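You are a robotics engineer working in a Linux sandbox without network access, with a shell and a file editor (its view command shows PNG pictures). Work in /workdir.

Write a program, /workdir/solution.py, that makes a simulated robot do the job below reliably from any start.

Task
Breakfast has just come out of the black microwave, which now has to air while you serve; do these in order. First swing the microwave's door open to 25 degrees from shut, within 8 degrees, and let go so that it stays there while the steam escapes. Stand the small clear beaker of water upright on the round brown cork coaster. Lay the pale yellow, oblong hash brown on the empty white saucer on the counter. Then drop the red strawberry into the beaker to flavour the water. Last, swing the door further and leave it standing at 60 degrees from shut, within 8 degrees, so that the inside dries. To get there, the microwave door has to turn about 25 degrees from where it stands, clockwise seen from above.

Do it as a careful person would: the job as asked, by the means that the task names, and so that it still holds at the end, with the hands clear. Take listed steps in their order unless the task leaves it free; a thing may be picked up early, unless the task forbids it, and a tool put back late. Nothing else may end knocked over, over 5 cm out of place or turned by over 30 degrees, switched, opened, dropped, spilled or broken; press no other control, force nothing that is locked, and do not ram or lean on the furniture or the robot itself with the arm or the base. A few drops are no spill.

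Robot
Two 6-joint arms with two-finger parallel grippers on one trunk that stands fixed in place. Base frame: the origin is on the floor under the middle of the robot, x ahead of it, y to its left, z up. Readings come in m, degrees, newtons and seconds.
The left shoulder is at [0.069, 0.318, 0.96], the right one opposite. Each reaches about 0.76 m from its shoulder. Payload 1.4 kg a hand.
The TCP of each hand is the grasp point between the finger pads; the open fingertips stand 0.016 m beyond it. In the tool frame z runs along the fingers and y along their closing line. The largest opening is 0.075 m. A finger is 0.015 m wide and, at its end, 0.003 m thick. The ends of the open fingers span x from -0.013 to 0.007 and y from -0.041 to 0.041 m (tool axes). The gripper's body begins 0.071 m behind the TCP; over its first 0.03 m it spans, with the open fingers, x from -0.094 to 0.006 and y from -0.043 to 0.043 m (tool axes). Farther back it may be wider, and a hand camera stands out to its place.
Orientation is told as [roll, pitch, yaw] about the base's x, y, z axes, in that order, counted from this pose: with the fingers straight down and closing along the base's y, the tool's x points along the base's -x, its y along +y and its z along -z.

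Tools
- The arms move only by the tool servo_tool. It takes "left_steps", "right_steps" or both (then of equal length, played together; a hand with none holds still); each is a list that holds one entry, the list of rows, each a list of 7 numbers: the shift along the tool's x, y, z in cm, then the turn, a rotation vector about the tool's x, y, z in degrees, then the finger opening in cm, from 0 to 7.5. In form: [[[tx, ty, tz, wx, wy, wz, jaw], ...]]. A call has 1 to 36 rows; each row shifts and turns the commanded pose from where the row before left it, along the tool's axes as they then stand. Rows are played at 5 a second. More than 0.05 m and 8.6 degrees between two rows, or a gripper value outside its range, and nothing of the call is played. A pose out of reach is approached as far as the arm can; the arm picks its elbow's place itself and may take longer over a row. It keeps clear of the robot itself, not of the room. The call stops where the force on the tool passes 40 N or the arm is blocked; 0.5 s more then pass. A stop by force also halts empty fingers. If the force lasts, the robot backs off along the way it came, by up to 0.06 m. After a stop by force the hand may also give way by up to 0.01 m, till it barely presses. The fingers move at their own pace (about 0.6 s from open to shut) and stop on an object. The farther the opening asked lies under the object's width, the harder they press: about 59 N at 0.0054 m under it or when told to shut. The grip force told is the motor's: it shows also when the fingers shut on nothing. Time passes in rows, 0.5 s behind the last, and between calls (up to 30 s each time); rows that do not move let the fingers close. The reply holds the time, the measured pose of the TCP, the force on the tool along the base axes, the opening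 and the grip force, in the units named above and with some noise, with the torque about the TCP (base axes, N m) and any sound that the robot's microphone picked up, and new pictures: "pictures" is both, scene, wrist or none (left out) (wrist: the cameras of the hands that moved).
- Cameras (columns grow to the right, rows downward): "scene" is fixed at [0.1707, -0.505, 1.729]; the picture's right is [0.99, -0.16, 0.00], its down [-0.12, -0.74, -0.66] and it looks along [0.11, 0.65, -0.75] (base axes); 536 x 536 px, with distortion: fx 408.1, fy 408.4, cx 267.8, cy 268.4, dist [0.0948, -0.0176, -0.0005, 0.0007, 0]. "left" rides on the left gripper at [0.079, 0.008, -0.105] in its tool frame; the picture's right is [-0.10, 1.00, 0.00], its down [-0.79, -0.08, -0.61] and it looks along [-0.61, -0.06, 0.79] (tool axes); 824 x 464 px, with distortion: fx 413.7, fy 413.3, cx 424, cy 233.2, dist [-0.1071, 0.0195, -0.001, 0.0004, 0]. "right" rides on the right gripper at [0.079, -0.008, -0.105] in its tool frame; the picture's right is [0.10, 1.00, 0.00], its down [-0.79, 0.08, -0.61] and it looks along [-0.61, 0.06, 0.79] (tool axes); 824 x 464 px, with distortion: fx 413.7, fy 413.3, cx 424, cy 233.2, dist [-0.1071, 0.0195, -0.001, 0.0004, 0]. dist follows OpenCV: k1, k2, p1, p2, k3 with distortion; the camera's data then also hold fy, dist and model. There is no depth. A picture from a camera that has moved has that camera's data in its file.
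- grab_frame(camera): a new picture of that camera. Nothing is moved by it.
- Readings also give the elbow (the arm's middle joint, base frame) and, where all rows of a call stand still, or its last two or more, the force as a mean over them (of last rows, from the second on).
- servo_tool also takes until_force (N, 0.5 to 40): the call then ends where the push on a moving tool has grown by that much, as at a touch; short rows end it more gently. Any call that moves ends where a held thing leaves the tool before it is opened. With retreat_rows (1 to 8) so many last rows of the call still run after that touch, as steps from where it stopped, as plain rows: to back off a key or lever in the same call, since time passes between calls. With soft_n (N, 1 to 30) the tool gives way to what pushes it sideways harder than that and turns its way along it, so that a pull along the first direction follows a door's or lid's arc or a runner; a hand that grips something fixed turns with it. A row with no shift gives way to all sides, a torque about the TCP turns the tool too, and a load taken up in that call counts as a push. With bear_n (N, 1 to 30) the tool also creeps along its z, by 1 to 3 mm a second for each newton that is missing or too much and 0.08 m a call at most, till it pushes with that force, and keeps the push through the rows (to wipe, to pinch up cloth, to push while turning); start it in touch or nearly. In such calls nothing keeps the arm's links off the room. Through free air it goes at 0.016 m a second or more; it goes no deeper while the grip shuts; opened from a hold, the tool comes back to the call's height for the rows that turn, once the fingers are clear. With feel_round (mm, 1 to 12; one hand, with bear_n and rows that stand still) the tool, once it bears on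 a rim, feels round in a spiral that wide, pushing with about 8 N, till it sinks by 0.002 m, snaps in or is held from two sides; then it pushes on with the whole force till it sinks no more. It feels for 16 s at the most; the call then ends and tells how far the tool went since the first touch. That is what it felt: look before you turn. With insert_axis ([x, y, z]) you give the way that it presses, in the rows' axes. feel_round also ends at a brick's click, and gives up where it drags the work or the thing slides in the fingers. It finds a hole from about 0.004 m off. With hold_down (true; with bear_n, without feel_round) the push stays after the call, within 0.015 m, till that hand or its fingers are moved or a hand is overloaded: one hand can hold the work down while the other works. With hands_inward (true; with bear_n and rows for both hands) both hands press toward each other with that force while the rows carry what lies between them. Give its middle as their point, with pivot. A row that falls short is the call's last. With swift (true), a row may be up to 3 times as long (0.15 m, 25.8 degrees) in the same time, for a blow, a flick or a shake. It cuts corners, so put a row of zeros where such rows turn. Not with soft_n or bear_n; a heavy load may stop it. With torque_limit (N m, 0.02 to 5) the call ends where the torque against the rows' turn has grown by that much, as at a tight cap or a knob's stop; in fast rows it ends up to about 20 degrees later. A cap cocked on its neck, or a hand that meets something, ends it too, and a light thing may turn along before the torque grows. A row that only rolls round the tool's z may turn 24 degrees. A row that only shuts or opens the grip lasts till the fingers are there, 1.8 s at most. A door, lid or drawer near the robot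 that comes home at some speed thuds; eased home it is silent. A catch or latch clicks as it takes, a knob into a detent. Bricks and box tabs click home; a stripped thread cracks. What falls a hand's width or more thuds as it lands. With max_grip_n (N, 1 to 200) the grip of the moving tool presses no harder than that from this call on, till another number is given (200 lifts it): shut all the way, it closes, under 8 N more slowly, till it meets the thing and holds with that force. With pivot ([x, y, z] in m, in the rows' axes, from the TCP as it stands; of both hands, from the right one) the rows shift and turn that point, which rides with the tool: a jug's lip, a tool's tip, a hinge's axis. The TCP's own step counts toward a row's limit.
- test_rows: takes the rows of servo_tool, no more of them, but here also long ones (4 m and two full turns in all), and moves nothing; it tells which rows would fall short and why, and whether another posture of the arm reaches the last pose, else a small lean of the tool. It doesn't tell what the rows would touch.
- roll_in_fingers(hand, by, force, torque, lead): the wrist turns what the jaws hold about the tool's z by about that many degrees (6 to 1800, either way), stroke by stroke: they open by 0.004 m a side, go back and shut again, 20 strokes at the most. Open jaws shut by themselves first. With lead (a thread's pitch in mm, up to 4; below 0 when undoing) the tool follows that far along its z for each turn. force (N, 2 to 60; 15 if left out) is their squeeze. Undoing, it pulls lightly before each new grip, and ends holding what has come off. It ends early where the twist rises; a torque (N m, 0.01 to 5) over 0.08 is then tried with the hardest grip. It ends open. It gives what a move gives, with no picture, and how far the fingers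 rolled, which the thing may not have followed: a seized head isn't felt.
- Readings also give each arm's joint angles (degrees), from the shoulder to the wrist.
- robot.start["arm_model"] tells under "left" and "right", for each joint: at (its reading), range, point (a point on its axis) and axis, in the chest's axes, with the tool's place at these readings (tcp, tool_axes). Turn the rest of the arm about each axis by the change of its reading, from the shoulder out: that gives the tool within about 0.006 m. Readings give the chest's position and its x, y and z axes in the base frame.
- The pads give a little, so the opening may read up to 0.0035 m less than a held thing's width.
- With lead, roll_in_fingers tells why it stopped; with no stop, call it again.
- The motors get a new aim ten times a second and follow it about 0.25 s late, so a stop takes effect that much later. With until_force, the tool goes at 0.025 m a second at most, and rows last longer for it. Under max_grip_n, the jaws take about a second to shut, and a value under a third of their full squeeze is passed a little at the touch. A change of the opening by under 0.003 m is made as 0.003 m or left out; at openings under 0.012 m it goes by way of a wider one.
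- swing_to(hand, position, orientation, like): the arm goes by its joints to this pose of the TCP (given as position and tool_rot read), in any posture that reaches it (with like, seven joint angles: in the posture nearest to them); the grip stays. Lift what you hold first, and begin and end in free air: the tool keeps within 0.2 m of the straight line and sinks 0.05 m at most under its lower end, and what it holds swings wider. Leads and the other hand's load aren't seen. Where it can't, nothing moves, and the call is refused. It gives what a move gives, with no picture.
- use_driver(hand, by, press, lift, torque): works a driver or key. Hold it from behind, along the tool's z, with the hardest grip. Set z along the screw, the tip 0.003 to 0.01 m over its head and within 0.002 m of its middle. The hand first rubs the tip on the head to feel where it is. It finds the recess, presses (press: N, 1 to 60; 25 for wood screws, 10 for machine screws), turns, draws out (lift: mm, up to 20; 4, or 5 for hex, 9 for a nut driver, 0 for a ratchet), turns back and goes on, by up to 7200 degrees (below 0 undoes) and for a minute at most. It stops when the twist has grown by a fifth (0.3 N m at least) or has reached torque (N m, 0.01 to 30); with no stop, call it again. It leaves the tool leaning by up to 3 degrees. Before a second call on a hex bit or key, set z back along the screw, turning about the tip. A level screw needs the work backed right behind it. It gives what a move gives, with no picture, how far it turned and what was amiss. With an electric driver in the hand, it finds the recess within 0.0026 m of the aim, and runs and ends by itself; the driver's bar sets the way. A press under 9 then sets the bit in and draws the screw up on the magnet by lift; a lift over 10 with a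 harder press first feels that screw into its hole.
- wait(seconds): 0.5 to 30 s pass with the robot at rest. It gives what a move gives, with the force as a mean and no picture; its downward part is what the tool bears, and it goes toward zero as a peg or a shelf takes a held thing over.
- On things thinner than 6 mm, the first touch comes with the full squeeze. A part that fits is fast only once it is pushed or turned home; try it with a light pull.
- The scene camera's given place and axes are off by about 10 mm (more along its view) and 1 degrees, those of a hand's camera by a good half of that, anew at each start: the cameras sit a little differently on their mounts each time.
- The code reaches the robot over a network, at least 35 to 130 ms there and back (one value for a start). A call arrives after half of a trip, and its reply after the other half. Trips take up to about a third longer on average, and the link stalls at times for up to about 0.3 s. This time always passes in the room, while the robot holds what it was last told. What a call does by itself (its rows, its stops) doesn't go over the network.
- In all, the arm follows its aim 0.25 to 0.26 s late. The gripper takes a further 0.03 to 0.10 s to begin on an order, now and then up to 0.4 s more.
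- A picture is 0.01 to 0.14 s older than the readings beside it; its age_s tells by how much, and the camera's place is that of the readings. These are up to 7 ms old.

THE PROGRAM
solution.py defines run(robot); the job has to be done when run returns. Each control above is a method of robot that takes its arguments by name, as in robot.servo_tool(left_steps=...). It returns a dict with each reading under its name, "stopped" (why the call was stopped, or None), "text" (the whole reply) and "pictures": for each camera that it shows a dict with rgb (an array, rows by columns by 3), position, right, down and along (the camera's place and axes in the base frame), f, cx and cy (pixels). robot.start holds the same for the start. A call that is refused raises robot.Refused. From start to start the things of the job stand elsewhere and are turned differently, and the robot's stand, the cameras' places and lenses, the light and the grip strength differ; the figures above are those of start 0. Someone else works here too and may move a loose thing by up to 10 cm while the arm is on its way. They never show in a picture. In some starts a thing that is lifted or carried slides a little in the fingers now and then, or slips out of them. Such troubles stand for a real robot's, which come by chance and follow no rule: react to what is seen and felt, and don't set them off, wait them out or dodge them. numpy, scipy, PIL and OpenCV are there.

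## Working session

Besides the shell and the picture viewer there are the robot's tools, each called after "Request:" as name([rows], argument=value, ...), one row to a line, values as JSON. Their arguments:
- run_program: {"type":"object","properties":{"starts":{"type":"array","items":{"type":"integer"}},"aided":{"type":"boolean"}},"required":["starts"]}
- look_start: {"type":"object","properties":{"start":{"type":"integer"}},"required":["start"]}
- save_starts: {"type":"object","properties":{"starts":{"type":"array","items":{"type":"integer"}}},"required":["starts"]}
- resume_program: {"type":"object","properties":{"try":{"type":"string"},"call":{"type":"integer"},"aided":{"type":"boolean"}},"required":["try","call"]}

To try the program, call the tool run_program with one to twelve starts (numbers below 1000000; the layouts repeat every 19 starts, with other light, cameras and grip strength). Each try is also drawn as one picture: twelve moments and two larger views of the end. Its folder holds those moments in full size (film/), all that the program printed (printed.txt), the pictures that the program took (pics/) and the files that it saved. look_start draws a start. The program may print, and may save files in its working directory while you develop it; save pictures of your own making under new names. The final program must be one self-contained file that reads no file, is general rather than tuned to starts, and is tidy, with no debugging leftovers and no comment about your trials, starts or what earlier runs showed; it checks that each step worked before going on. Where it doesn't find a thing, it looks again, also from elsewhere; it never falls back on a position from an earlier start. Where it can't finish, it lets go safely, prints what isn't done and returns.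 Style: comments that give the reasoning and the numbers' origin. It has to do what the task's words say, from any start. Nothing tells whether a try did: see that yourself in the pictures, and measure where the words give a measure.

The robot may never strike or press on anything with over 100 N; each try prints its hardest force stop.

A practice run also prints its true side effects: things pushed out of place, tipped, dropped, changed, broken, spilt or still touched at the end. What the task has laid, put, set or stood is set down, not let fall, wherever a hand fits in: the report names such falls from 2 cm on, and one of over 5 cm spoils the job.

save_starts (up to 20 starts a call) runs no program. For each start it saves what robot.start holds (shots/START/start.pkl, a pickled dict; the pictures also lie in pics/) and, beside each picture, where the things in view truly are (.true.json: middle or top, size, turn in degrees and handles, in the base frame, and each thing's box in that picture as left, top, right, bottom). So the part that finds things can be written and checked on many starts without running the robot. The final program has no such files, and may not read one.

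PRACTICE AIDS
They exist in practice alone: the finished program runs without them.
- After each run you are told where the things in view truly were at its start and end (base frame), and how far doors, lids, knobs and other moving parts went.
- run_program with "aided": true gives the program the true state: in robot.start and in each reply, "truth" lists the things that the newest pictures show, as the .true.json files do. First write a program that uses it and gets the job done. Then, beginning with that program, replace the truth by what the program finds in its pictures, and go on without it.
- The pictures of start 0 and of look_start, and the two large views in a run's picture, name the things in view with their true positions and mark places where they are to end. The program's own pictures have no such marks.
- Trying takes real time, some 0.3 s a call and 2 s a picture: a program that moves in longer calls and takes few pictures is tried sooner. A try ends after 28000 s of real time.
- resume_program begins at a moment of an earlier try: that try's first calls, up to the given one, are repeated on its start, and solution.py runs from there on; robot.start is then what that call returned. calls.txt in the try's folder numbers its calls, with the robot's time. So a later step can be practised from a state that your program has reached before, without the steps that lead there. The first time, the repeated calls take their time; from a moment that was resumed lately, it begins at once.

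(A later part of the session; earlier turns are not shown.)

Request:
run_program(starts=[14,1,12,6,15], aided=true)

```text
start 14: the program ran to its end; ended at 272 s after 150 calls; force stops 0; side effects: none; picture: runs/021_start14/film.png
truly, at the start (base frame, m): microwave door middle [0.493, 0.626, 1.006], turned to 0.0 degrees (shut 0.0, open 100.0); water beaker middle [0.38, -0.186, 0.89], turned 94.0 degrees; cork coaster middle [0.367, 0.107, 0.853], turned -169.0 degrees; hash brown middle [0.481, 0.18, 0.858], turned -90.0 degrees; side saucer middle [0.374, 0.292, 0.863], turned -2.0 degrees; strawberry middle [0.447, 0.011, 0.865], turned 123.0 degrees; microwave start button middle [0.477, 0.355, 0.901], slid to -0.0 (shut 0.0, open 0.002); microwave stop button middle [0.477, 0.399, 0.901], slid to -0.0 (shut 0.0, open 0.002); microwave time dial middle [0.468, 0.377, 1.012], turned to 0.0 degrees (shut 0.0, open 330.0); funnel middle [0.599, -0.273, 0.97], turned -90.0 degrees; saucer middle [0.616, 0.22, 0.863], turned -80.0 degrees; stone coaster middle [0.554, 0.067, 0.888], turned -90.0 degrees; stone coaster middle [0.554, 0.067, 0.877], turned -90.0 degrees; stone coaster middle [0.555, 0.065, 0.899], turned -90.0 degrees; stone coaster middle [0.554, 0.065, 0.91], turned -90.0 degrees; stone coaster middle [0.555, 0.064, 0.866], turned -90.0 degrees
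truly, at the end (base frame, m): microwave door middle [0.319, 0.711, 1.006], turned to 60.5 degrees (shut 0.0, open 100.0); water beaker middle [0.368, 0.109, 0.896], turned 94.0 degrees; cork coaster middle [0.367, 0.107, 0.853], turned -170.0 degrees; hash brown middle [0.372, 0.295, 0.873], turned 153.0 degrees; side saucer middle [0.374, 0.292, 0.863], turned -2.0 degrees; strawberry middle [0.365, 0.104, 0.904], turned 57.0 degrees; toothpick canister middle [0.385, 0.865, 0.925], turned -90.0 degrees; funnel middle [0.599, -0.273, 0.97], turned -90.0 degrees; kettle lid middle [-0.225, 0.4, 1.06], turned -90.0 degrees; stove kettle middle [-0.237, 0.39, 1.034], turned -140.0 degrees
truly, parts that move: microwave door turns from 0 (shut) to 100 (open) degrees: 0 at the start, 0 to 60.5 on the way, 60.5 at the end; microwave start button slides from 0 (shut) to 2 (open) mm: -0 at the start, -0 to -0 on the way, -0 at the end; microwave stop button slides from 0 (shut) to 2 (open) mm: -0 at the start, -0 to -0 on the way, -0 at the end; microwave time dial turns from 0 (shut) to 330 (open) degrees: 0 at the start, 0 to 0 on the way, 0 at the end; microwave turntable turns from 0 (shut) to 90 (open) degrees: 0 at the start, 0 to 0 on the way, 0 at the end

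start 1: the program ran to its end; ended at 308 s after 187 calls; force stops 0; side effects: none; picture: runs/021_start1/film.png
truly, at the start (base frame, m): microwave door middle [0.493, 0.626, 1.006], turned to 0.0 degrees (shut 0.0, open 100.0); water beaker middle [0.427, -0.03, 0.89], turned -67.0 degrees; cork coaster middle [0.405, 0.101, 0.853], turned -177.0 degrees; hash brown middle [0.49, 0.234, 0.858], turned -94.0 degrees; side saucer middle [0.372, 0.245, 0.863], turned -106.0 degrees; strawberry middle [0.542, -0.022, 0.865], turned -55.0 degrees; microwave start button middle [0.477, 0.355, 0.901], slid to -0.0 (shut 0.0, open 0.002); microwave stop button middle [0.477, 0.399, 0.901], slid to -0.0 (shut 0.0, open 0.002); microwave time dial middle [0.468, 0.377, 1.012], turned to 0.0 degrees (shut 0.0, open 330.0); stone coaster middle [0.565, 0.067, 0.888], turned -90.0 degrees; stone coaster middle [0.565, 0.067, 0.877], turned -90.0 degrees; stone coaster middle [0.566, 0.065, 0.899], turned -90.0 degrees; stone coaster middle [0.565, 0.065, 0.91], turned -90.0 degrees; stone coaster middle [0.566, 0.064, 0.866], turned -90.0 degrees; saucer middle [0.627, 0.22, 0.863], turned -80.0 degrees; stone coaster middle [0.568, 0.064, 0.855], turned -90.0 degrees
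truly, at the end (base frame, m): microwave door middle [0.318, 0.712, 1.006], turned to 60.8 degrees (shut 0.0, open 100.0); water beaker middle [0.406, 0.101, 0.896], turned -87.0 degrees; cork coaster middle [0.405, 0.101, 0.853], turned -177.0 degrees; hash brown middle [0.37, 0.241, 0.871], turned -114.0 degrees; side saucer middle [0.372, 0.245, 0.863], turned -106.0 degrees; strawberry middle [0.402, 0.103, 0.907], turned 82.0 degrees; toothpick canister middle [0.385, 0.865, 0.925], turned -90.0 degrees; utensil holder middle [0.433, -0.548, 1.237], turned -90.0 degrees; funnel middle [0.609, -0.273, 0.97], turned -90.0 degrees; kettle lid middle [-0.225, 0.4, 1.06], turned -90.0 degrees; stove kettle middle [-0.237, 0.39, 1.034], turned -140.0 degrees
truly, parts that move: microwave door turns from 0 (shut) to 100 (open) degrees: 0 at the start, 0 to 60.8 on the way, 60.8 at the end; microwave start button slides from 0 (shut) to 2 (open) mm: -0 at the start, -0 to -0 on the way, -0 at the end; microwave stop button slides from 0 (shut) to 2 (open) mm: -0 at the start, -0 to -0 on the way, -0 at the end; microwave time dial turns from 0 (shut) to 330 (open) degrees: 0 at the start, 0 to 0 on the way, 0 at the end; microwave turntable turns from 0 (shut) to 90 (open) degrees: 0 at the start, 0 to 0 on the way, 0 at the end
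Trouble: something holds the right hand back

start 12: the program ran to its end; ended at 245 s after 142 calls; force stops 0; side effects: none; picture: runs/021_start12/film.png
truly, at the start (base frame, m): microwave door middle [0.443, 0.626, 1.006], turned to 0.0 degrees (shut 0.0, open 100.0); water beaker middle [0.327, -0.121, 0.89], turned 142.0 degrees; cork coaster middle [0.368, 0.078, 0.853], turned -51.0 degrees; hash brown middle [0.482, 0.18, 0.858], turned -90.0 degrees; side saucer middle [0.332, 0.267, 0.863], turned -15.0 degrees; strawberry middle [0.362, -0.042, 0.865], turned 176.0 degrees; toothpick canister middle [0.335, 0.865, 0.925], turned -90.0 degrees; funnel middle [0.599, -0.273, 0.97], turned -90.0 degrees; microwave stop button middle [0.427, 0.399, 0.901], slid to -0.0 (shut 0.0, open 0.002); serving board middle [0.677, -0.184, 0.97], turned -90.0 degrees; serving board middle [0.677, -0.152, 0.963], turned -90.0 degrees; microwave turntable middle [0.601, 0.618, 0.898], turned to 0.0 degrees (shut 0.0, open 90.0); board rack middle [0.677, -0.104, 0.915], turned -90.0 degrees; jute shopping bag middle [0.364, -0.68, 0.805], turned -90.0 degrees; serving board middle [0.677, -0.12, 0.985], turned -90.0 degrees; serving board middle [0.677, -0.088, 0.968], turned -90.0 degrees
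truly, at the end (base frame, m): microwave door middle [0.27, 0.71, 1.006], turned to 60.0 degrees (shut 0.0, open 100.0); water beaker middle [0.372, 0.084, 0.896], turned 143.0 degrees; cork coaster middle [0.368, 0.079, 0.853], turned -51.0 degrees; hash brown middle [0.332, 0.263, 0.871], turned -79.0 degrees; side saucer middle [0.332, 0.267, 0.863], turned -15.0 degrees; strawberry middle [0.373, 0.08, 0.913], turned -153.0 degrees; kettle lid middle [-0.275, 0.4, 1.06], turned -90.0 degrees; stove kettle middle [-0.287, 0.39, 1.034], turned -140.0 degrees; funnel middle [0.599, -0.273, 0.97], turned -90.0 degrees; toothpick canister middle [0.335, 0.865, 0.925], turned -90.0 degrees; frying pan middle [-0.362, 0.67, 0.963], turned -15.0 degrees
truly, parts that move: microwave door turns from 0 (shut) to 100 (open) degrees: 0 at the start, 0 to 60 on the way, 60 at the end; microwave stop button slides from 0 (shut) to 2 (open) mm: -0 at the start, -0 to -0 on the way, -0 at the end; microwave turntable turns from 0 (shut) to 90 (open) degrees: 0 at the start, 0 to 0 on the way, 0 at the end; microwave time dial turns from 0 (shut) to 330 (open) degrees: 0 at the start, 0 to 0 on the way, 0 at the end; microwave start button slides from 0 (shut) to 2 (open) mm: -0 at the start, -0 to -0 on the way, -0 at the end

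start 6: the program ran to its end; ended at 273 s after 148 calls; force stops 0; side effects: none; picture: runs/021_start6/film.png
truly, at the start (base frame, m): microwave door middle [0.493, 0.626, 1.006], turned to 0.0 degrees (shut 0.0, open 100.0); water beaker middle [0.465, -0.097, 0.89], turned -16.0 degrees; cork coaster middle [0.419, 0.064, 0.853], turned -53.0 degrees; hash brown middle [0.534, 0.091, 0.858], turned 81.0 degrees; side saucer middle [0.399, 0.257, 0.863], turned -129.0 degrees; strawberry middle [0.546, -0.034, 0.865], turned 123.0 degrees; microwave start button middle [0.477, 0.355, 0.901], slid to -0.0 (shut 0.0, open 0.002); microwave stop button middle [0.477, 0.399, 0.901], slid to -0.0 (shut 0.0, open 0.002); microwave time dial middle [0.468, 0.377, 1.012], turned to 0.0 degrees (shut 0.0, open 330.0); funnel middle [0.668, -0.273, 0.97], turned -90.0 degrees; stone coaster middle [0.624, 0.067, 0.888], turned -90.0 degrees; stone coaster middle [0.624, 0.067, 0.877], turned -90.0 degrees; stone coaster middle [0.624, 0.065, 0.91], turned -90.0 degrees; stone coaster middle [0.625, 0.065, 0.899], turned -90.0 degrees; stone coaster middle [0.625, 0.064, 0.866], turned -90.0 degrees; stone coaster middle [0.627, 0.064, 0.855], turned -90.0 degrees
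truly, at the end (base frame, m): microwave door middle [0.32, 0.71, 1.006], turned to 60.1 degrees (shut 0.0, open 100.0); water beaker middle [0.417, 0.065, 0.896], turned -16.0 degrees; cork coaster middle [0.419, 0.064, 0.853], turned -53.0 degrees; hash brown middle [0.4, 0.257, 0.873], turned -43.0 degrees; side saucer middle [0.399, 0.257, 0.863], turned -129.0 degrees; strawberry middle [0.416, 0.06, 0.913], turned 156.0 degrees; toothpick canister middle [0.385, 0.865, 0.925], turned -90.0 degrees; kettle lid middle [-0.225, 0.4, 1.06], turned -90.0 degrees; stove kettle middle [-0.237, 0.39, 1.034], turned -140.0 degrees
truly, parts that move: microwave door turns from 0 (shut) to 100 (open) degrees: 0 at the start, 0 to 60.1 on the way, 60.1 at the end; microwave start button slides from 0 (shut) to 2 (open) mm: -0 at the start, -0 to -0 on the way, -0 at the end; microwave stop button slides from 0 (shut) to 2 (open) mm: -0 at the start, -0 to -0 on the way, -0 at the end; microwave time dial turns from 0 (shut) to 330 (open) degrees: 0 at the start, 0 to 0 on the way, 0 at the end; microwave turntable turns from 0 (shut) to 90 (open) degrees: 0 at the start, 0 to 0 on the way, 0 at the end

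start 15: the program ran to its end; ended at 284 s after 147 calls; force stops 0; side effects: none; picture: runs/021_start15/film.png
truly, at the start (base frame, m): microwave door middle [0.493, 0.626, 1.006], turned to 0.0 degrees (shut 0.0, open 100.0); water beaker middle [0.431, -0.173, 0.89], turned -89.0 degrees; cork coaster middle [0.368, 0.168, 0.853], turned -167.0 degrees; hash brown middle [0.466, 0.195, 0.858], turned -101.0 degrees; side saucer middle [0.396, 0.345, 0.863], turned -142.0 degrees; strawberry middle [0.375, -0.045, 0.865], turned 174.0 degrees; microwave start button middle [0.477, 0.355, 0.901], slid to -0.0 (shut 0.0, open 0.002); microwave stop button middle [0.477, 0.399, 0.901], slid to -0.0 (shut 0.0, open 0.002); microwave time dial middle [0.468, 0.377, 1.012], turned to 0.0 degrees (shut 0.0, open 330.0); funnel middle [0.599, -0.273, 0.97], turned -90.0 degrees; saucer middle [0.616, 0.22, 0.863], turned -80.0 degrees; stone coaster middle [0.555, 0.067, 0.888], turned -90.0 degrees; stone coaster middle [0.555, 0.067, 0.877], turned -90.0 degrees; stone coaster middle [0.556, 0.065, 0.899], turned -90.0 degrees; stone coaster middle [0.555, 0.065, 0.91], turned -90.0 degrees; stone coaster middle [0.556, 0.064, 0.866], turned -90.0 degrees
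truly, at the end (base frame, m): microwave door middle [0.32, 0.71, 1.006], turned to 59.9 degrees (shut 0.0, open 100.0); water beaker middle [0.366, 0.17, 0.896], turned -78.0 degrees; cork coaster middle [0.368, 0.168, 0.853], turned -167.0 degrees; hash brown middle [0.397, 0.348, 0.873], turned 123.0 degrees; side saucer middle [0.396, 0.345, 0.863], turned -143.0 degrees; strawberry middle [0.369, 0.173, 0.907], turned 168.0 degrees; toothpick canister middle [0.385, 0.865, 0.925], turned -90.0 degrees; funnel middle [0.599, -0.273, 0.97], turned -90.0 degrees; kettle lid middle [-0.225, 0.4, 1.06], turned -90.0 degrees; stove kettle middle [-0.237, 0.39, 1.034], turned -140.0 degrees
truly, parts that move: microwave door turns from 0 (shut) to 100 (open) degrees: 0 at the start, 0 to 59.9 on the way, 59.9 at the end; microwave start button slides from 0 (shut) to 2 (open) mm: -0 at the start, -0 to -0 on the way, -0 at the end; microwave stop button slides from 0 (shut) to 2 (open) mm: -0 at the start, -0 to -0 on the way, -0 at the end; microwave time dial turns from 0 (shut) to 330 (open) degrees: 0 at the start, 0 to 0 on the way, 0 at the end; microwave turntable turns from 0 (shut) to 90 (open) degrees: 0 at the start, 0 to 0 on the way, 0 at the end
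```

```bash
cd /workdir && ls && ls runs | tail -20 && wc -l src/*.py
```

```text
build.py
chk.py
col.py
dbg.py
dev.py
ed.py
err.py
err2.py
err3.py
exp
fake.py
fing.py
fric.py
fric2.py
o1.txt
o2.txt
o3.txt
ov.py
pics
pose.py
poses.pkl
prog.py
runs
shape.py
shapes.pkl
shots
snap.py
solution.py
src
start0
summ.py
t_b.py
t_cl.py
t_cov.py
t_door.py
t_fit.py
t_hand.py
t_map.py
t_plans.py
t_prof.py
t_rep.py
t_sc.py
t_seq.py
tmp_a.py
tmp_b.py
v
010_start6
011_start14
012_start14
013_start14
014_start14
015_start17
016_start17
017_start17
018_start17
019_start1
019_start12
019_start14
019_start16
019_start6
020_start6
021_start1
021_start12
021_start14
021_start15
021_start6
   208 src/a_geom.py
   420 src/b_vision.py
   336 src/c_map.py
   188 src/d_room.py
   301 src/e_hand.py
   634 src/f_job.py
    90 src/z_dev.py
  2177 total
```

```bash
cd /workdir && grep -n -E '!!|>>|Trouble' runs/021_start1/log.txt | head -60
```

```text
32:>> pull_door 
51:>> see_door 
52:>> pick_up beaker
74:>> set_down 
78:!! set_down something holds the right hand back
79:>> recover 
82:>> put_aside 
88:>> let_go 
96:>> confirm 
99:>> pick_up beaker
122:>> set_down 
132:>> let_go 
140:>> confirm 
143:>> pick_up hash brown
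180:>> set_down 
190:>> let_go 
199:>> confirm 
202:>> pick_up strawberry
240:>> set_down 
250:>> let_go 
260:>> confirm 
264:>> pull_door 
285:>> see_door 
```

```bash
cd /workdir && sed -n 52,142p runs/021_start1/log.txt | cut -c1-260
```

```text
>> pick_up beaker
PLAN beaker 0.4 right [12  0 30  0  0]
 #37 t73.5 l n18 jaw7.5 [0.2395 0.3109 1.0407] err [ 0.2  1.  -1.8] 0.1 F [-1.8, 1.6, -2.9] gap 0.075 0.1   
 #38 t76.5 r n12 jaw7.5 [ 0.3949 -0.0476  0.9593] err [-0.9 -0.  -0.8] 0.2 F [-3.2, -4.6, -2.8] gap 0.075 0.1   
 #39 t77.4 r n2 jaw7.5 [ 0.3949 -0.0476  0.9593] err [-0.9 -0.  -0.8] 0.2 F [-3.1, -3.5, -2.4] gap 0.075 0.1 {'max_grip_n': 200}  
 #40 t78.3 r n1 jaw7.5 [ 0.395  -0.0476  0.9593] err [-0.8 -0.  -0.8] 0.2 F [-3.2, -3.2, -1.7] gap 0.075 0.1   
LOOK 11 r lev 0.8478 door 24.0 coas v1.0 s0.98 f1.0 x2[1, 1]| hash v1.0 s1.00 f0.9 x0[1, 2]| beak v1.0 s0.80 f0.9 x1[2, 1]|  
 #41 t81.2 r n7 jaw7.5 [ 0.416  -0.0414  0.9313] err [ 0.3 -0.1  2.1] 0.2 F [-1.2, -0.2, 1.7] gap 0.075 0.0 {'until_force': 22.0}  
 #42 t81.9 r n1 jaw7.5 [ 0.4175 -0.041   0.9297] err [1.8 0.3 0.5] 0.2 F [2.2, 2.4, 2.1] gap 0.075 0.0   
 #43 t82.7 r n1 jaw7.5 [ 0.4145 -0.0422  0.9262] err [-1.2 -0.9 -3. ] 0.5 F [-1.5, -1.8, -0.5] gap 0.075 0.0   
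 #44 t83.5 r n1 jaw7.5 [ 0.4145 -0.0412  0.9288] err [-1.2  0.1 -0.4] 0.3 F [-3.0, -3.4, -2.2] gap 0.075 0.0   
SETTLE 2.1 1.2 
 #45 t84.2 r n1 jaw7.5 [ 0.4145 -0.0412  0.9287] err [-1.2  0.1 -0.5] 0.3 F [-2.5, -4.6, -1.2] gap 0.075 0.1   
LOOK 12 r lev 0.8478 door 24.0 coas v1.0 s0.98 f1.0 x1[1, 1]| hash v1.0 s1.00 f0.9 x0[1, 3]| beak v1.0 s0.84 f0.9 x0[2, 1]|  
 #46 t86.7 r n7 jaw7.5 [ 0.4357 -0.0358  0.9016] err [1.5 1.4 4.2] 0.8 F [-2.2, -1.9, 0.5] gap 0.075 0.1 {'until_force': 22.0}  
 #47 t87.5 r n1 jaw7.5 [ 0.4351 -0.037   0.8981] err [0.9 0.2 0.7] 0.2 F [-0.8, -0.2, 1.5] gap 0.075 0.1   
SETTLE 4.6 1.1 
 #48 t88.2 r n1 jaw7.5 [ 0.4351 -0.037   0.8981] err [0.9 0.2 0.7] 0.2 F [-2.1, -0.7, 0.5] gap 0.075 0.0   
LOOK 13 r lev 0.8480 door 23.9 coas v0.7 s1.00 f1.0 x6[2, 0]| hash v0.8 s1.00 f0.9 x1[2, 2]| beak v1.0 s0.83 f0.9 x1[2, 1]|  
 #49 t89.6 r n3 jaw7.5 [ 0.4353 -0.0381  0.8974] err [ 0.4  0.4 -0. ] 0.2 F [0.1, 1.1, 1.2] gap 0.075 0.1 {'until_force': 22.0}  
SETTLE 0.5 0.5 
 #50 t93.8 r n10 jaw0.0 [ 0.4352 -0.038   0.8973] err [ 0.3  0.5 -0.1] 0.3 F [0.8, 2.1, 2.2] gap 0.0552 16.8 {'max_grip_n': 15}  
>> set_down 
 #51 t95.7 r n7 jaw0.0 [ 0.4296 -0.0411  0.9196] err [ -5.4  -3.2 -12.7] 2.4 F [0.6, 1.6, -3.3] gap 0.0552 17.2   
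 #52 t97.3 r n5 jaw0.0 [ 0.4335 -0.0398  0.8975] err [-1.4 -1.3  0.1] 0.5 F [1.6, 1.2, 1.0] gap 0.0552 16.7   
SETTLE 14.2 1.9 load
!! set_down something holds the right hand back
>> recover 
JAW 0 right true [ 0.4274 -0.0305  0.904 ] h12 t30 lean-0 z-level 0.0559
 #53 t98.3 r n2 jaw0.0 [ 0.4335 -0.0398  0.8976] err [-1.4 -1.3  0.2] 0.5 F [1.1, 1.9, 1.2] gap 0.0552 17.0   
>> put_aside 
 #54 t100.6 r n8 jaw0.0 [ 0.4295 -0.0418  0.9269] err [-5.3 -1.3 -5.9] 1.3 F [-4.2, -3.7, -3.3] gap 0.0552 17.0   
 #55 t101.3 r n1 jaw0.0 [ 0.435  -0.0401  0.9319] err [ 0.2  0.4 -0.9] 0.2 F [-2.6, -2.1, -2.0] gap 0.0552 17.0   
SETTLE 8.0 1.0 load
 #56 t102.1 r n1 jaw0.0 [ 0.435  -0.0402  0.9319] err [ 0.2  0.3 -0.9] 0.2 F [-1.8, -2.6, -1.8] gap 0.0552 17.2   
LOOK 14 r lev 0.8480 door 23.9   HELD beaker [29.2 -0.1 47.1] rot [ -0.   0. -20.] v0.8 s0.98 true [array([0., 0., 1.])]
>> let_go 
 #57 t104.2 r n6 jaw0.0 [ 0.4369 -0.0405  0.9059] err [0.9 0.2 0.7] 0.3 F [0.4, 1.4, 1.5] gap 0.0552 16.2   
SETTLE 1.1 1.1 load
 #58 t105.8 r n5 jaw0.0 [ 0.4369 -0.0407  0.8983] err [0.9 0.  4.1] 0.2 F [1.1, 2.6, 3.9] gap 0.0552 16.2   
JAW 0.075 right true [ 0.4302 -0.0306  0.9042] h-8 t30 lean0 z-level 0.0562
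 #59 t107.0 r n2 jaw7.5 [ 0.439  -0.0391  0.898 ] err [3.  1.6 3.8] 0.8 F [1.8, 2.1, 2.3] gap 0.075 0.0   
 #60 t109.9 r n12 jaw7.5 [ 0.3972 -0.0368  0.9583] err [-2.  -0.8 -3.9] 0.8 F [-0.1, -0.6, -2.2] gap 0.075 0.0   
 #61 t110.9 r n2 jaw7.5 [ 0.3972 -0.0367  0.9583] err [-2.  -0.7 -3.9] 0.8 F [0.1, -0.8, -2.5] gap 0.075 0.0   
>> confirm 
 #62 t111.7 r n1 jaw7.5 [ 0.3972 -0.0367  0.9584] err [-2.  -0.7 -3.8] 0.8 F [-0.3, -0.9, -2.2] gap 0.075 0.0   
LOOK 15 r lev 0.8483 door 23.9 coas v0.4 s1.00 f1.0 x1[1, 0]| hash v0.3 s1.00 f0.9 x0[2, 2]| beak v1.0 s0.88 f0.9 x1[0, 1]|  
>> pick_up beaker
 #63 t115.4 r n13 jaw7.5 [ 0.2394 -0.2601  1.0359] err [-1.7  1.4 -0.5] 0.3 F [2.3, 2.2, 2.2] gap 0.075 0.1   
PLAN beaker 0.4 right [72  0 30  0  0]
 #64 t119.3 r n12 jaw7.5 [ 0.4167 -0.0733  0.9648] err [-1.9 -0.4  0.5] 0.6 F [-2.9, -0.8, -0.2] gap 0.075 0.2   
 #65 t120.3 r n2 jaw7.5 [ 0.4167 -0.0733  0.9649] err [-1.9 -0.4  0.6] 0.6 F [-3.4, -1.7, -1.0] gap 0.075 0.1 {'max_grip_n': 200}  
 #66 t121.1 r n1 jaw7.5 [ 0.4167 -0.0733  0.9649] err [-1.9 -0.4  0.6] 0.6 F [-3.2, -1.3, -1.3] gap 0.075 0.1   
LOOK 16 r lev 0.8484 door 23.9 coas v0.5 s1.00 f0.9 x3[1, 2]| sauc v0.4 s0.96 f1.2 x1[1, 1]| hash v1.0 s1.00 f0.9 x1[2, 3]| stra v1.0 s0.89 f0.9 x1[-3, 0]| beak v1.0 s0.88 f0.6 x2[0, 3]|  
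 #67 t123.8 r n7 jaw7.5 [ 0.4228 -0.051   0.9309] err [-1.   0.4 -0.8] 0.2 F [-2.8, -2.3, -0.4] gap 0.075 0.0 {'until_force': 22.0}  
SETTLE 1.4 1.4 
 #68 t124.6 r n1 jaw7.5 [ 0.4228 -0.0509  0.9309] err [-1.   0.5 -0.8] 0.2 F [-2.2, -2.2, -0.9] gap 0.075 0.0   
LOOK 17 r lev 0.8485 door 23.8 coas v0.3 s1.00 f1.0 x0[1, 2]| sauc v0.4 s1.00 f1.2 x1[1, 0]| hash v0.6 s0.80 f0.9 x0[2, 3]| stra v1.0 s0.95 f0.9 x1[-2, 1]| beak v1.0 s0.84 f0.5 x0[0, 3]|  
 #69 t127.3 r n7 jaw7.5 [ 0.43   -0.0329  0.9   ] err [0.2 0.8 1.5] 0.4 F [0.2, -0.2, 1.9] gap 0.075 0.1 {'until_force': 22.0}  
 #70 t128.1 r n1 jaw7.5 [ 0.4301 -0.0331  0.897 ] err [ 0.3  0.6 -1.5] 0.2 F [-4.6, -1.9, -0.6] gap 0.075 0.1   
 #71 t128.8 r n1 jaw7.5 [ 0.4298 -0.0337  0.8972] err [-0.  -0.  -1.3] 0.3 F [1.0, 0.5, 1.1] gap 0.075 0.1   
SETTLE 1.7 1.3 
 #72 t129.6 r n1 jaw7.5 [ 0.4298 -0.0337  0.8971] err [-0.  -0.  -1.4] 0.3 F [1.8, 0.3, 1.2] gap 0.075 0.1   
LOOK 18 r lev 0.8485 door 23.8 stra v1.0 s0.97 f0.9 x1[-2, 1]| beak v1.0 s0.86 f0.5 x1[0, 3]|  
 #73 t131.2 r n3 jaw7.5 [ 0.4295 -0.0353  0.8962] err [-0.2 -1.6 -2.4] 0.4 F [6.8, 3.3, 1.7] gap 0.075 0.0 {'until_force': 22.0}  
 #74 t132.0 r n1 jaw7.5 [ 0.4272 -0.034   0.896 ] err [-2.5 -0.3 -2.6] 0.6 F [-1.7, -1.1, -2.7] gap 0.075 0.0   
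 #75 t132.8 r n1 jaw7.5 [ 0.4313 -0.0335  0.901 ] err [1.6 0.2 2.4] 0.2 F [5.9, 3.9, -0.7] gap 0.075 0.0   
 #76 t133.6 r n1 jaw7.5 [ 0.4303 -0.0329  0.899 ] err [0.6 0.8 0.4] 0.4 F [5.4, 3.9, 1.4] gap 0.075 0.0   
SETTLE 2.9 1.1 
 #77 t137.4 r n10 jaw0.0 [ 0.4303 -0.0329  0.8984] err [ 0.6  0.8 -0.2] 0.4 F [2.1, 0.4, 0.1] gap 0.0565 13.0 {'max_grip_n': 15}  
>> set_down 
 #78 t139.4 r n7 jaw0.0 [ 0.4263 -0.0345  0.9265] err [-3.9 -1.6 -6.9] 1.3 F [-0.1, -0.2, -3.3] gap 0.0565 13.3   
 #79 t140.2 r n1 jaw0.0 [ 0.4282 -0.0334  0.9321] err [-2.  -0.5 -1.3] 0.6 F [-1.6, -0.1, -2.6] gap 0.0565 13.0   
SETTLE 8.1 2.5 load
 #80 t140.9 r n1 jaw0.0 [ 0.4282 -0.0334  0.9322] err [-2.  -0.5 -1.2] 0.4 F [0.2, 0.3, -2.7] gap 0.0565 12.7   
LOOK 19 r lev 0.8485 door 23.8 coas v0.4 s1.00 f1.0 x1[1, 2]| stra v1.0 s0.98 f1.0 x0[-2, 1]|  HELD beaker [29.1 -0.7 46.6] rot [0. 0. 0.] v0.8 s0.98 true [array([-0., -2., -0.])]
 #81 t145.5 r n16 jaw0.0 [0.409  0.0933 0.9382] err [-1.7 -1.3  1.6] 0.1 F [-10.5, -10.9, -5.8] gap 0.0565 13.0   
SETTLE 2.6 2.6 load
 #82 t146.3 r n1 jaw0.0 [0.4087 0.0938 0.9384] err [-2.  -0.8  1.8] 0.2 F [-5.2, -6.4, -4.6] gap 0.0565 13.3   
LOOK 20 r lev 0.8485 door 23.9 coas v0.2 s1.00 f1.0 x3[1, 3]| sauc v0.4 s0.67 f0.8 x0[1, 1]|  HELD beaker [29.3 -0.4 46.4] rot [-0. -0.  0.] v0.8 s0.98 true [array([ 0., -3.,  1.])]
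>> let_go 
 #83 t148.7 r n6 jaw0.0 [0.4094 0.0951 0.9117] err [-0.5 -0.6  0.6] 0.3 F [1.9, 0.5, 0.2] gap 0.0563 12.7   
SETTLE 0.9 0.9 load
 #84 t150.3 r n5 jaw0.0 [0.4096 0.0961 0.9047] err [-0.3  0.5  4.6] 0.4 F [5.8, 4.7, 2.1] gap 0.0563 13.3   
JAW 0.075 right true [0.4057 0.1064 0.9106] h72 t30 lean-0 z-level 0.0620
 #85 t151.4 r n2 jaw7.5 [0.4102 0.0967 0.9049] err [0.3 1.1 4.8] 0.5 F [3.0, 2.0, 0.3] gap 0.075 0.0   
 #86 t154.4 r n12 jaw7.5 [0.3985 0.0619 0.9654] err [ 0.6  1.5 -2.8] 0.4 F [1.9, 2.2, 0.2] gap 0.075 0.1   
 #87 t155.4 r n2 jaw7.5 [0.3985 0.0619 0.9654] err [ 0.6  1.5 -2.8] 0.4 F [2.7, 3.3, -1.0] gap 0.075 0.0   
>> confirm 
 #88 t156.1 r n1 jaw7.5 [0.3985 0.0619 0.9655] err [ 0.6  1.5 -2.7] 0.4 F [1.4, 2.5, -0.3] gap 0.075 0.2   
LOOK 21 r lev 0.8486 door 23.9 coas v0.3 s1.00 f0.9 x6[2, 2]| sauc v0.6 s0.77 f1.0 x3[1, 0]| hash v0.5 s1.00 f0.9 x1[1, 2]| beak v1.0 s0.97 f-0.1 x0[2, 3]|  
```

```bash
cd /workdir && cat src/e_hand.py
```

```text
# ------------------------------------------------------------------------------- motion

WIDE_OPEN = 0.075
NO_GRIP_LIMIT = 200
# Step lengths for one row (0.2 s); a row turns 1 degree for each 4 mm of these.
TRAVEL, CARRY, CREEP = 0.028, 0.014, 0.008
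TURN_LENGTH = 0.004
LONGEST_ROW = 0.034  # 8.5 degrees, just within the servo's limit
# Room kept on the way, where the arm trails its command and cuts corners.
TRAVEL_CLEARANCE = 0.022
# The joints' friction shows as up to about 15 N, so only more than that is a touch.
TOUCH_FORCE = 22.0
MOVE_ERROR = 0.013  # in free air a move ends up to 0.009 off its goal, and 0.004 once settled
BEAKER_SLIDE = 0.015
# Friction stops each joint about this many degrees short of its aim, whichever way it goes.
JOINT_DRAG = np.array([0.22, 0.42, 0.36, 0.38, 0.34, 0.32])


def way_length(start, end):
    return np.maximum(norm(end[0] - start[0]),
                      TURN_LENGTH * np.degrees(norm(turn_between(start[1], end[1]))))


class Hand:
    """One arm. Its methods take true poses and turn them into readings with the map."""

    def __init__(self, robot, name, room):
        self.robot, self.name, self.room, self.world = robot, name, room, room.world
        self.side = 1 if name == "left" else -1
        self.other = None
        self.note(robot.start)
        self.start_afresh()
        self.jaw = self.gap
        self.mount = None  # the camera's position and axes in the tool
        self.load = None  # the held shape, and its position and axes in the tool
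        self.trail = None  # the poses of the last move
        self.random = np.random.default_rng(0)

    def start_afresh(self):
        """At the start and after a stop, the servo's aim is taken to be where the tool is."""
        self.wanted = self.read  # what the tool should read after the rows so far
        self.aim = self.read  # where these rows have put the servo's aim, to get it there
        self.drift = np.zeros(6)  # the way (-1 to 1) that each joint has last been going
        self.sag = np.zeros(6)  # degrees by which the aim has to lead, apart from friction

    def note(self, reply):
        angles = reply[self.name + "_tool_rot"]
        self.read = (np.array(reply[self.name + "_position"], float),
                     Rotation.from_euler("xyz", angles, degrees=True).as_matrix() @ FINGERS_DOWN)
        self.gap = float(np.clip(reply[self.name + "_finger_gap"], 0, WIDE_OPEN))
        self.grip_force = reply[self.name + "_grip_force"]

    @property
    def pose(self):
        return self.world.true_pose(self.side, *self.read)

    def load_spheres(self):
        if not self.load:
            return np.zeros((0, 4))
        shape, position, axes = self.load
        # The beaker's foot must not catch on anything if it slides down on the way.
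        sunk = position - BEAKER_SLIDE * (shape is BEAKER) * axes[:, 2]
        return np.concatenate([load_spheres(*self.load), load_spheres(shape, sunk, axes)[:12]])

    def spheres(self):
        position, axes = self.pose
        return arm_spheres(self.side, position[None], axes[None], self.gap, self.load_spheres())

    def joints(self, position, axes):
        return joints_for(self.side, *self.world.read_pose(self.side, position, axes))

    # ------------------------------------------------------------------------- the servo

    def send(self, rows, **options):
        """Plays rows of shifts (cm) and turns; raises Blocked if a move is stopped."""
        rows = [[*map(float, row), 100 * float(self.jaw)] for row in rows]
        try:
            reply = self.robot.servo_tool(**{self.name + "_steps": [rows]}, **options)
        except self.robot.Refused as refusal:
            self.start_afresh()
            raise Trouble(f"the {self.name} arm refused a move: {refusal}")
        self.note(reply)
        self.other.note(reply)
        # A row that falls short ends the call like a stop, but only the text says so.
        stopped = reply["stopped"] or "out of reach" in reply["text"] and "it fell short"
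        if stopped:
            self.start_afresh()
            if np.any(np.array(rows)[:, :6]):
                raise Blocked(f"the {self.name} arm was stopped: {stopped}")
        return reply

    def play(self, positions, axes, **options):
        """Goes through these read poses, one a row, with the aim ahead by what the joints lag."""
        before = joints_for(self.side, self.wanted[0][None], self.wanted[1][None])
        joints = off_the_stops(self.side, joints_for(self.side, positions, axes), 1.5)
        end = Chain(self.side, joints[-1])
        self.wanted = end.tcp[0], end.axes[0]
        for row, change in enumerate(np.diff(joints, axis=0, prepend=before)):
            self.drift = np.clip(self.drift + change / JOINT_DRAG, -1, 1)
            joints[row] += JOINT_DRAG * self.drift + self.sag
        chain, rows = Chain(self.side, off_the_stops(self.side, joints, 0.6)), []
        for aim in zip(chain.tcp, chain.axes):
            parts = int(way_length(self.aim, aim) / LONGEST_ROW) + 1
            for position, turned in zip(*straight(self.aim, aim, np.arange(1, parts + 1) / parts)):
                back = self.aim[1].T
                rows.append([*(100 * back @ (position - self.aim[0])),
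                             *np.degrees(back @ turn_between(self.aim[1], turned))])
                self.aim = position, turned
        for first in range(0, len(rows), 36):
            self.send(rows[first:first + 36], **options)

    def move(self, *waypoints, step=CREEP, **options):
        """Goes straight from each waypoint to the next, easing in and out over two rows."""
        start = self.world.true_pose(self.side, *self.wanted)
        legs = [straight(start, start, [0])]
        for goal in waypoints:
            count = int(np.ceil(way_length(start, goal) / step)) + 2
            speeds = np.minimum(np.minimum(np.arange(1, count + 1), np.arange(count, 0, -1)), 3)
            legs.append(straight(start, goal, np.cumsum(speeds) / speeds.sum()))
            start = goal
        self.trail = joined(legs)
        self.play(*self.world.read_pose(self.side, *joined(legs[1:])), **options)

    def check_arrival(self, allowed):
        """A hand that stays this far off its goal lies on something, too lightly to show
        through the friction. Then it goes back by 0.025 along the way it came."""
        if norm(self.read[0] - self.wanted[0]) > allowed:
            positions, axes = self.trail
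            apart = norm(positions - self.pose[0])
            index = max(np.flatnonzero(apart[:np.argmin(apart)] > 0.025), default=0)
            self.wanted, self.sag = self.read, np.zeros(6)
            self.move((positions[index], axes[index]))
            raise Blocked(f"something holds the {self.name} hand back")

    def settle(self, within=0.0015):
        """Leads the soft joints on till the tool reads what it should; for free air only."""
        for _ in range(4):
            self.check_arrival(MOVE_ERROR)
            if max(norm(self.read[0] - self.wanted[0]), way_length(self.read, self.wanted) / 1.5) < within:
                return
            wanted, read = joints_for(self.side, *map(np.array, zip(self.wanted, self.read)))
            missing = wanted - read
            self.drift = np.clip(self.drift + 1.5 * missing / JOINT_DRAG, -1, 1)
            self.sag += 0.6 * missing
            self.sag /= max(abs(self.sag).max() / 1.5, 1)  # no load here bends a joint further
            self.play(self.wanted[0][None], self.wanted[1][None])
        self.check_arrival(MOVE_ERROR / 2)

    def set_jaw(self, opening, **options):
        """Opens or shuts the fingers, and waits till they are at rest."""
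        self.jaw = opening
        for _ in range(4):
            before = self.gap
            self.send(np.zeros((2, 6)), **options)
            if abs(self.gap - before) < 0.0006 or abs(self.gap - opening) < 0.0015:
                return

    def grasp_firmly(self, force):
        """Shuts the fingers with this force; two seconds of rows let them get there."""
        self.jaw = 0
        self.send(np.zeros((10, 6)), max_grip_n=force)

    def grasp_gently(self, width, force):
        """Shuts the fingers on soft food of about this width.

        Told to shut with a small force, they may run on for some millimetres after the touch,
        and at about 3 N a millimetre that makes a dent. So they are sent to ever smaller
        openings, 0.6 mm at a time, each by way of a wider one since they make no step under
        3 mm. Once they press, a limit below that force keeps them where they are.
        """
        self.set_jaw(width + 0.009)
        opening = self.jaw = width + 0.003
        self.send(np.zeros((3, 6)), max_grip_n=force)
        while self.grip_force < force and opening > width - 0.011:
            opening = min(opening - 0.0002, self.gap - 0.0006)
            for jaw in (opening + 0.006, opening):
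                self.jaw = jaw
                self.send(np.zeros((1, 6)), max_grip_n=NO_GRIP_LIMIT)
        self.jaw = 0
        self.send(np.zeros((2, 6)), max_grip_n=max(0.7 * force, 1))

    def photograph(self):
        """The read pose, the picture and the opening; the still row lets the hand come to rest."""
        picture = self.send(np.zeros((1, 6)), pictures="wrist")["pictures"][self.name]
        return self.read, picture, self.gap

    def find_mount(self, shots):
        """Corrects the camera's given place on the hand by where it sees the fingertips."""
        (position, axes), picture, gap = shots[0]
        given = (axes.T @ (picture["position"] - position),
                 axes.T @ np.stack([picture[key] for key in ("right", "down", "along")], axis=-1))
        self.mount = given
        found = [View(picture, gap).fingertips(given) for _, picture, gap in shots]
        found = [pixels for pixels in found if pixels is not None]
        if not found:
            return False
        tips = (FINGERTIP + [0, gap / 2, 0]) * [[1, -1, 1], [1, 1, 1]]
        view = View(picture, gap)

        def mount(change):  # in units of the mount's stated error, 5 mm and 0.6 degrees
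            return given[0] + 0.005 * change[3:], turn(0.01 * change[:3]) @ given[1]

        def misfit(change):
            off = view.project(tips, mount(change)) - np.median(found, axis=0)
            return np.concatenate([off.ravel() / 0.5, change])

        self.mount = mount(least_squares(misfit, np.zeros(6)).x)
        return True

    # ---------------------------------------------------------------------------- paths

    def strain(self, position, axes, **surroundings):
        """A cost for each pose, infinite if it is out of reach or in something."""
        room = joint_room(self.joints(position, axes))
        cost = np.full(len(position), np.inf)
        reached = room > 0
        if np.ndim(surroundings.get("door_angles")):
            surroundings["door_angles"] = surroundings["door_angles"][reached]
        if reached.any():
            clearance = self.room.clearance(self, position[reached], axes[reached], **surroundings)
            cost[reached] = (2 * ramp(room[reached], 14, 0) ** 2
                             + 10 * ((0.03 - np.minimum(clearance, 0.03)) / 0.03) ** 3
                             + np.where(clearance < -0.003, np.inf, 0))
        return cost

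    def squeeze(self, waypoints):
        """By how much (m) the way falls short of the room wanted: at worst, and summed up."""
        legs = [straight(start, end, np.linspace(0, 1, 2 + int(way_length(start, end) / 0.008)))
                for start, end in zip(waypoints, waypoints[1:])]
        position, axes = joined(legs)
        joints = self.joints(position, axes)
        room = joint_room(joints)
        # A degree beyond a joint's limit, or of a sudden swing of a joint, counts as 0.01 m.
        overreach = 0.01 * (np.maximum(min(room[0], 0) - 0.3 - room, 0)
                            + np.maximum(abs(np.gradient(joints, axis=0)).max(axis=1) - 12, 0))
        clearance = self.room.clearance(self, position, axes)
        # Close to an end, the way need not be much freer than that end itself.
        gone = np.append(0, np.cumsum(way_length((position[:-1], axes[:-1]), (position[1:], axes[1:]))))
        wanted = np.minimum(clearance[0] + 0.1 * gone, clearance[-1] + 0.1 * (gone[-1] - gone))
        wanted = np.minimum(wanted - 0.003, TRAVEL_CLEARANCE)
        short = np.maximum(wanted - clearance, 0) + overreach
        # Half of the room wanted is the least that will do.
        return (short - np.maximum(wanted, 0.004) / 2).max(), short.sum()

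    def route(self, goal):
        """The waypoints of a free way to the goal, the simplest first; None if there is none."""
        start = self.pose
        options = [[]]
        for rise in (0, 0.015, 0.03, 0.05, 0.08, 0.12):
            top = max(start[0][2], goal[0][2]) + rise
            up, over = raised(start, top - start[0][2]), raised(goal, top - goal[0][2])
            options += [[up], [over], [up, over]]
        if not self.load:
            options += [[backed_off(start, back), backed_off(goal, on)]
                        for back in (0, 0.05, 0.1) for on in (0, 0.05, 0.1)]
        tried = []
        for vias in options:
            tried.append((*self.squeeze([start, *vias, goal]), vias))
            if tried[-1][1] == 0:
                return [via for via in vias if min(way_length(via, start), way_length(via, goal)) > 0.001] + [goal]
        # Otherwise three waypoints are moved about at random, and what frees the way is kept.
        # Water may only be turned about the vertical.
        tipping = 0 if self.load and self.load[0] is BEAKER else 0.6
        lowest = min(start[0][2], goal[0][2])
        vias = list(zip(*straight(start, goal, [0.2, 0.5, 0.8])))
        best = (*self.squeeze([start, *vias, goal]), vias)
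        for _ in range(700):
            size = self.random.choice([0.005, 0.015, 0.04])
            shift = self.random.normal(0, size, 3)
            turned = turn(self.random.normal(0, size * 6, 3) * [tipping, tipping, 1])
            chosen = self.random.random(3) < 0.5
            vias = [(np.maximum(via[0] + shift, [-1, -1, lowest]), turned @ via[1]) if moved else via
                    for via, moved in zip(best[2], chosen)]
            best = min(best, (*self.squeeze([start, *vias, goal]), vias), key=lambda way: way[1])
            if best[1] == 0:
                break
        worst, _, vias = min(tried + [best], key=lambda way: way[0])
        return vias + [goal] if worst <= 0 else None

    def rise(self, height):
        """Goes up to this height over the counter, and back if need be, as far as is free."""
        start = self.pose
        missing = self.world.level + height - start[0][2]
        if missing < 0.005:
            return
        back = -start[0] * [1, 1, 0] / norm(start[0][:2])
        for share in (1, 0.6, 0.3):
            for slope in (0, 0.5, 1):
                goal = start[0] + share * missing * (UP + slope * back), start[1]
                if self.squeeze([start, goal])[0] <= 0:
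                    return self.move(goal, step=CARRY)

    def travel(self, goals):
        """Goes to the first of the goals to which there is a way, and returns its index."""
        for index, goal in enumerate(goals):
            waypoints = self.route(goal)
            if waypoints:
                self.move(*waypoints, step=CARRY if self.load else TRAVEL)
                self.check_arrival(MOVE_ERROR)
                return index
        raise Trouble(f"there is no free way for the {self.name} arm")
```

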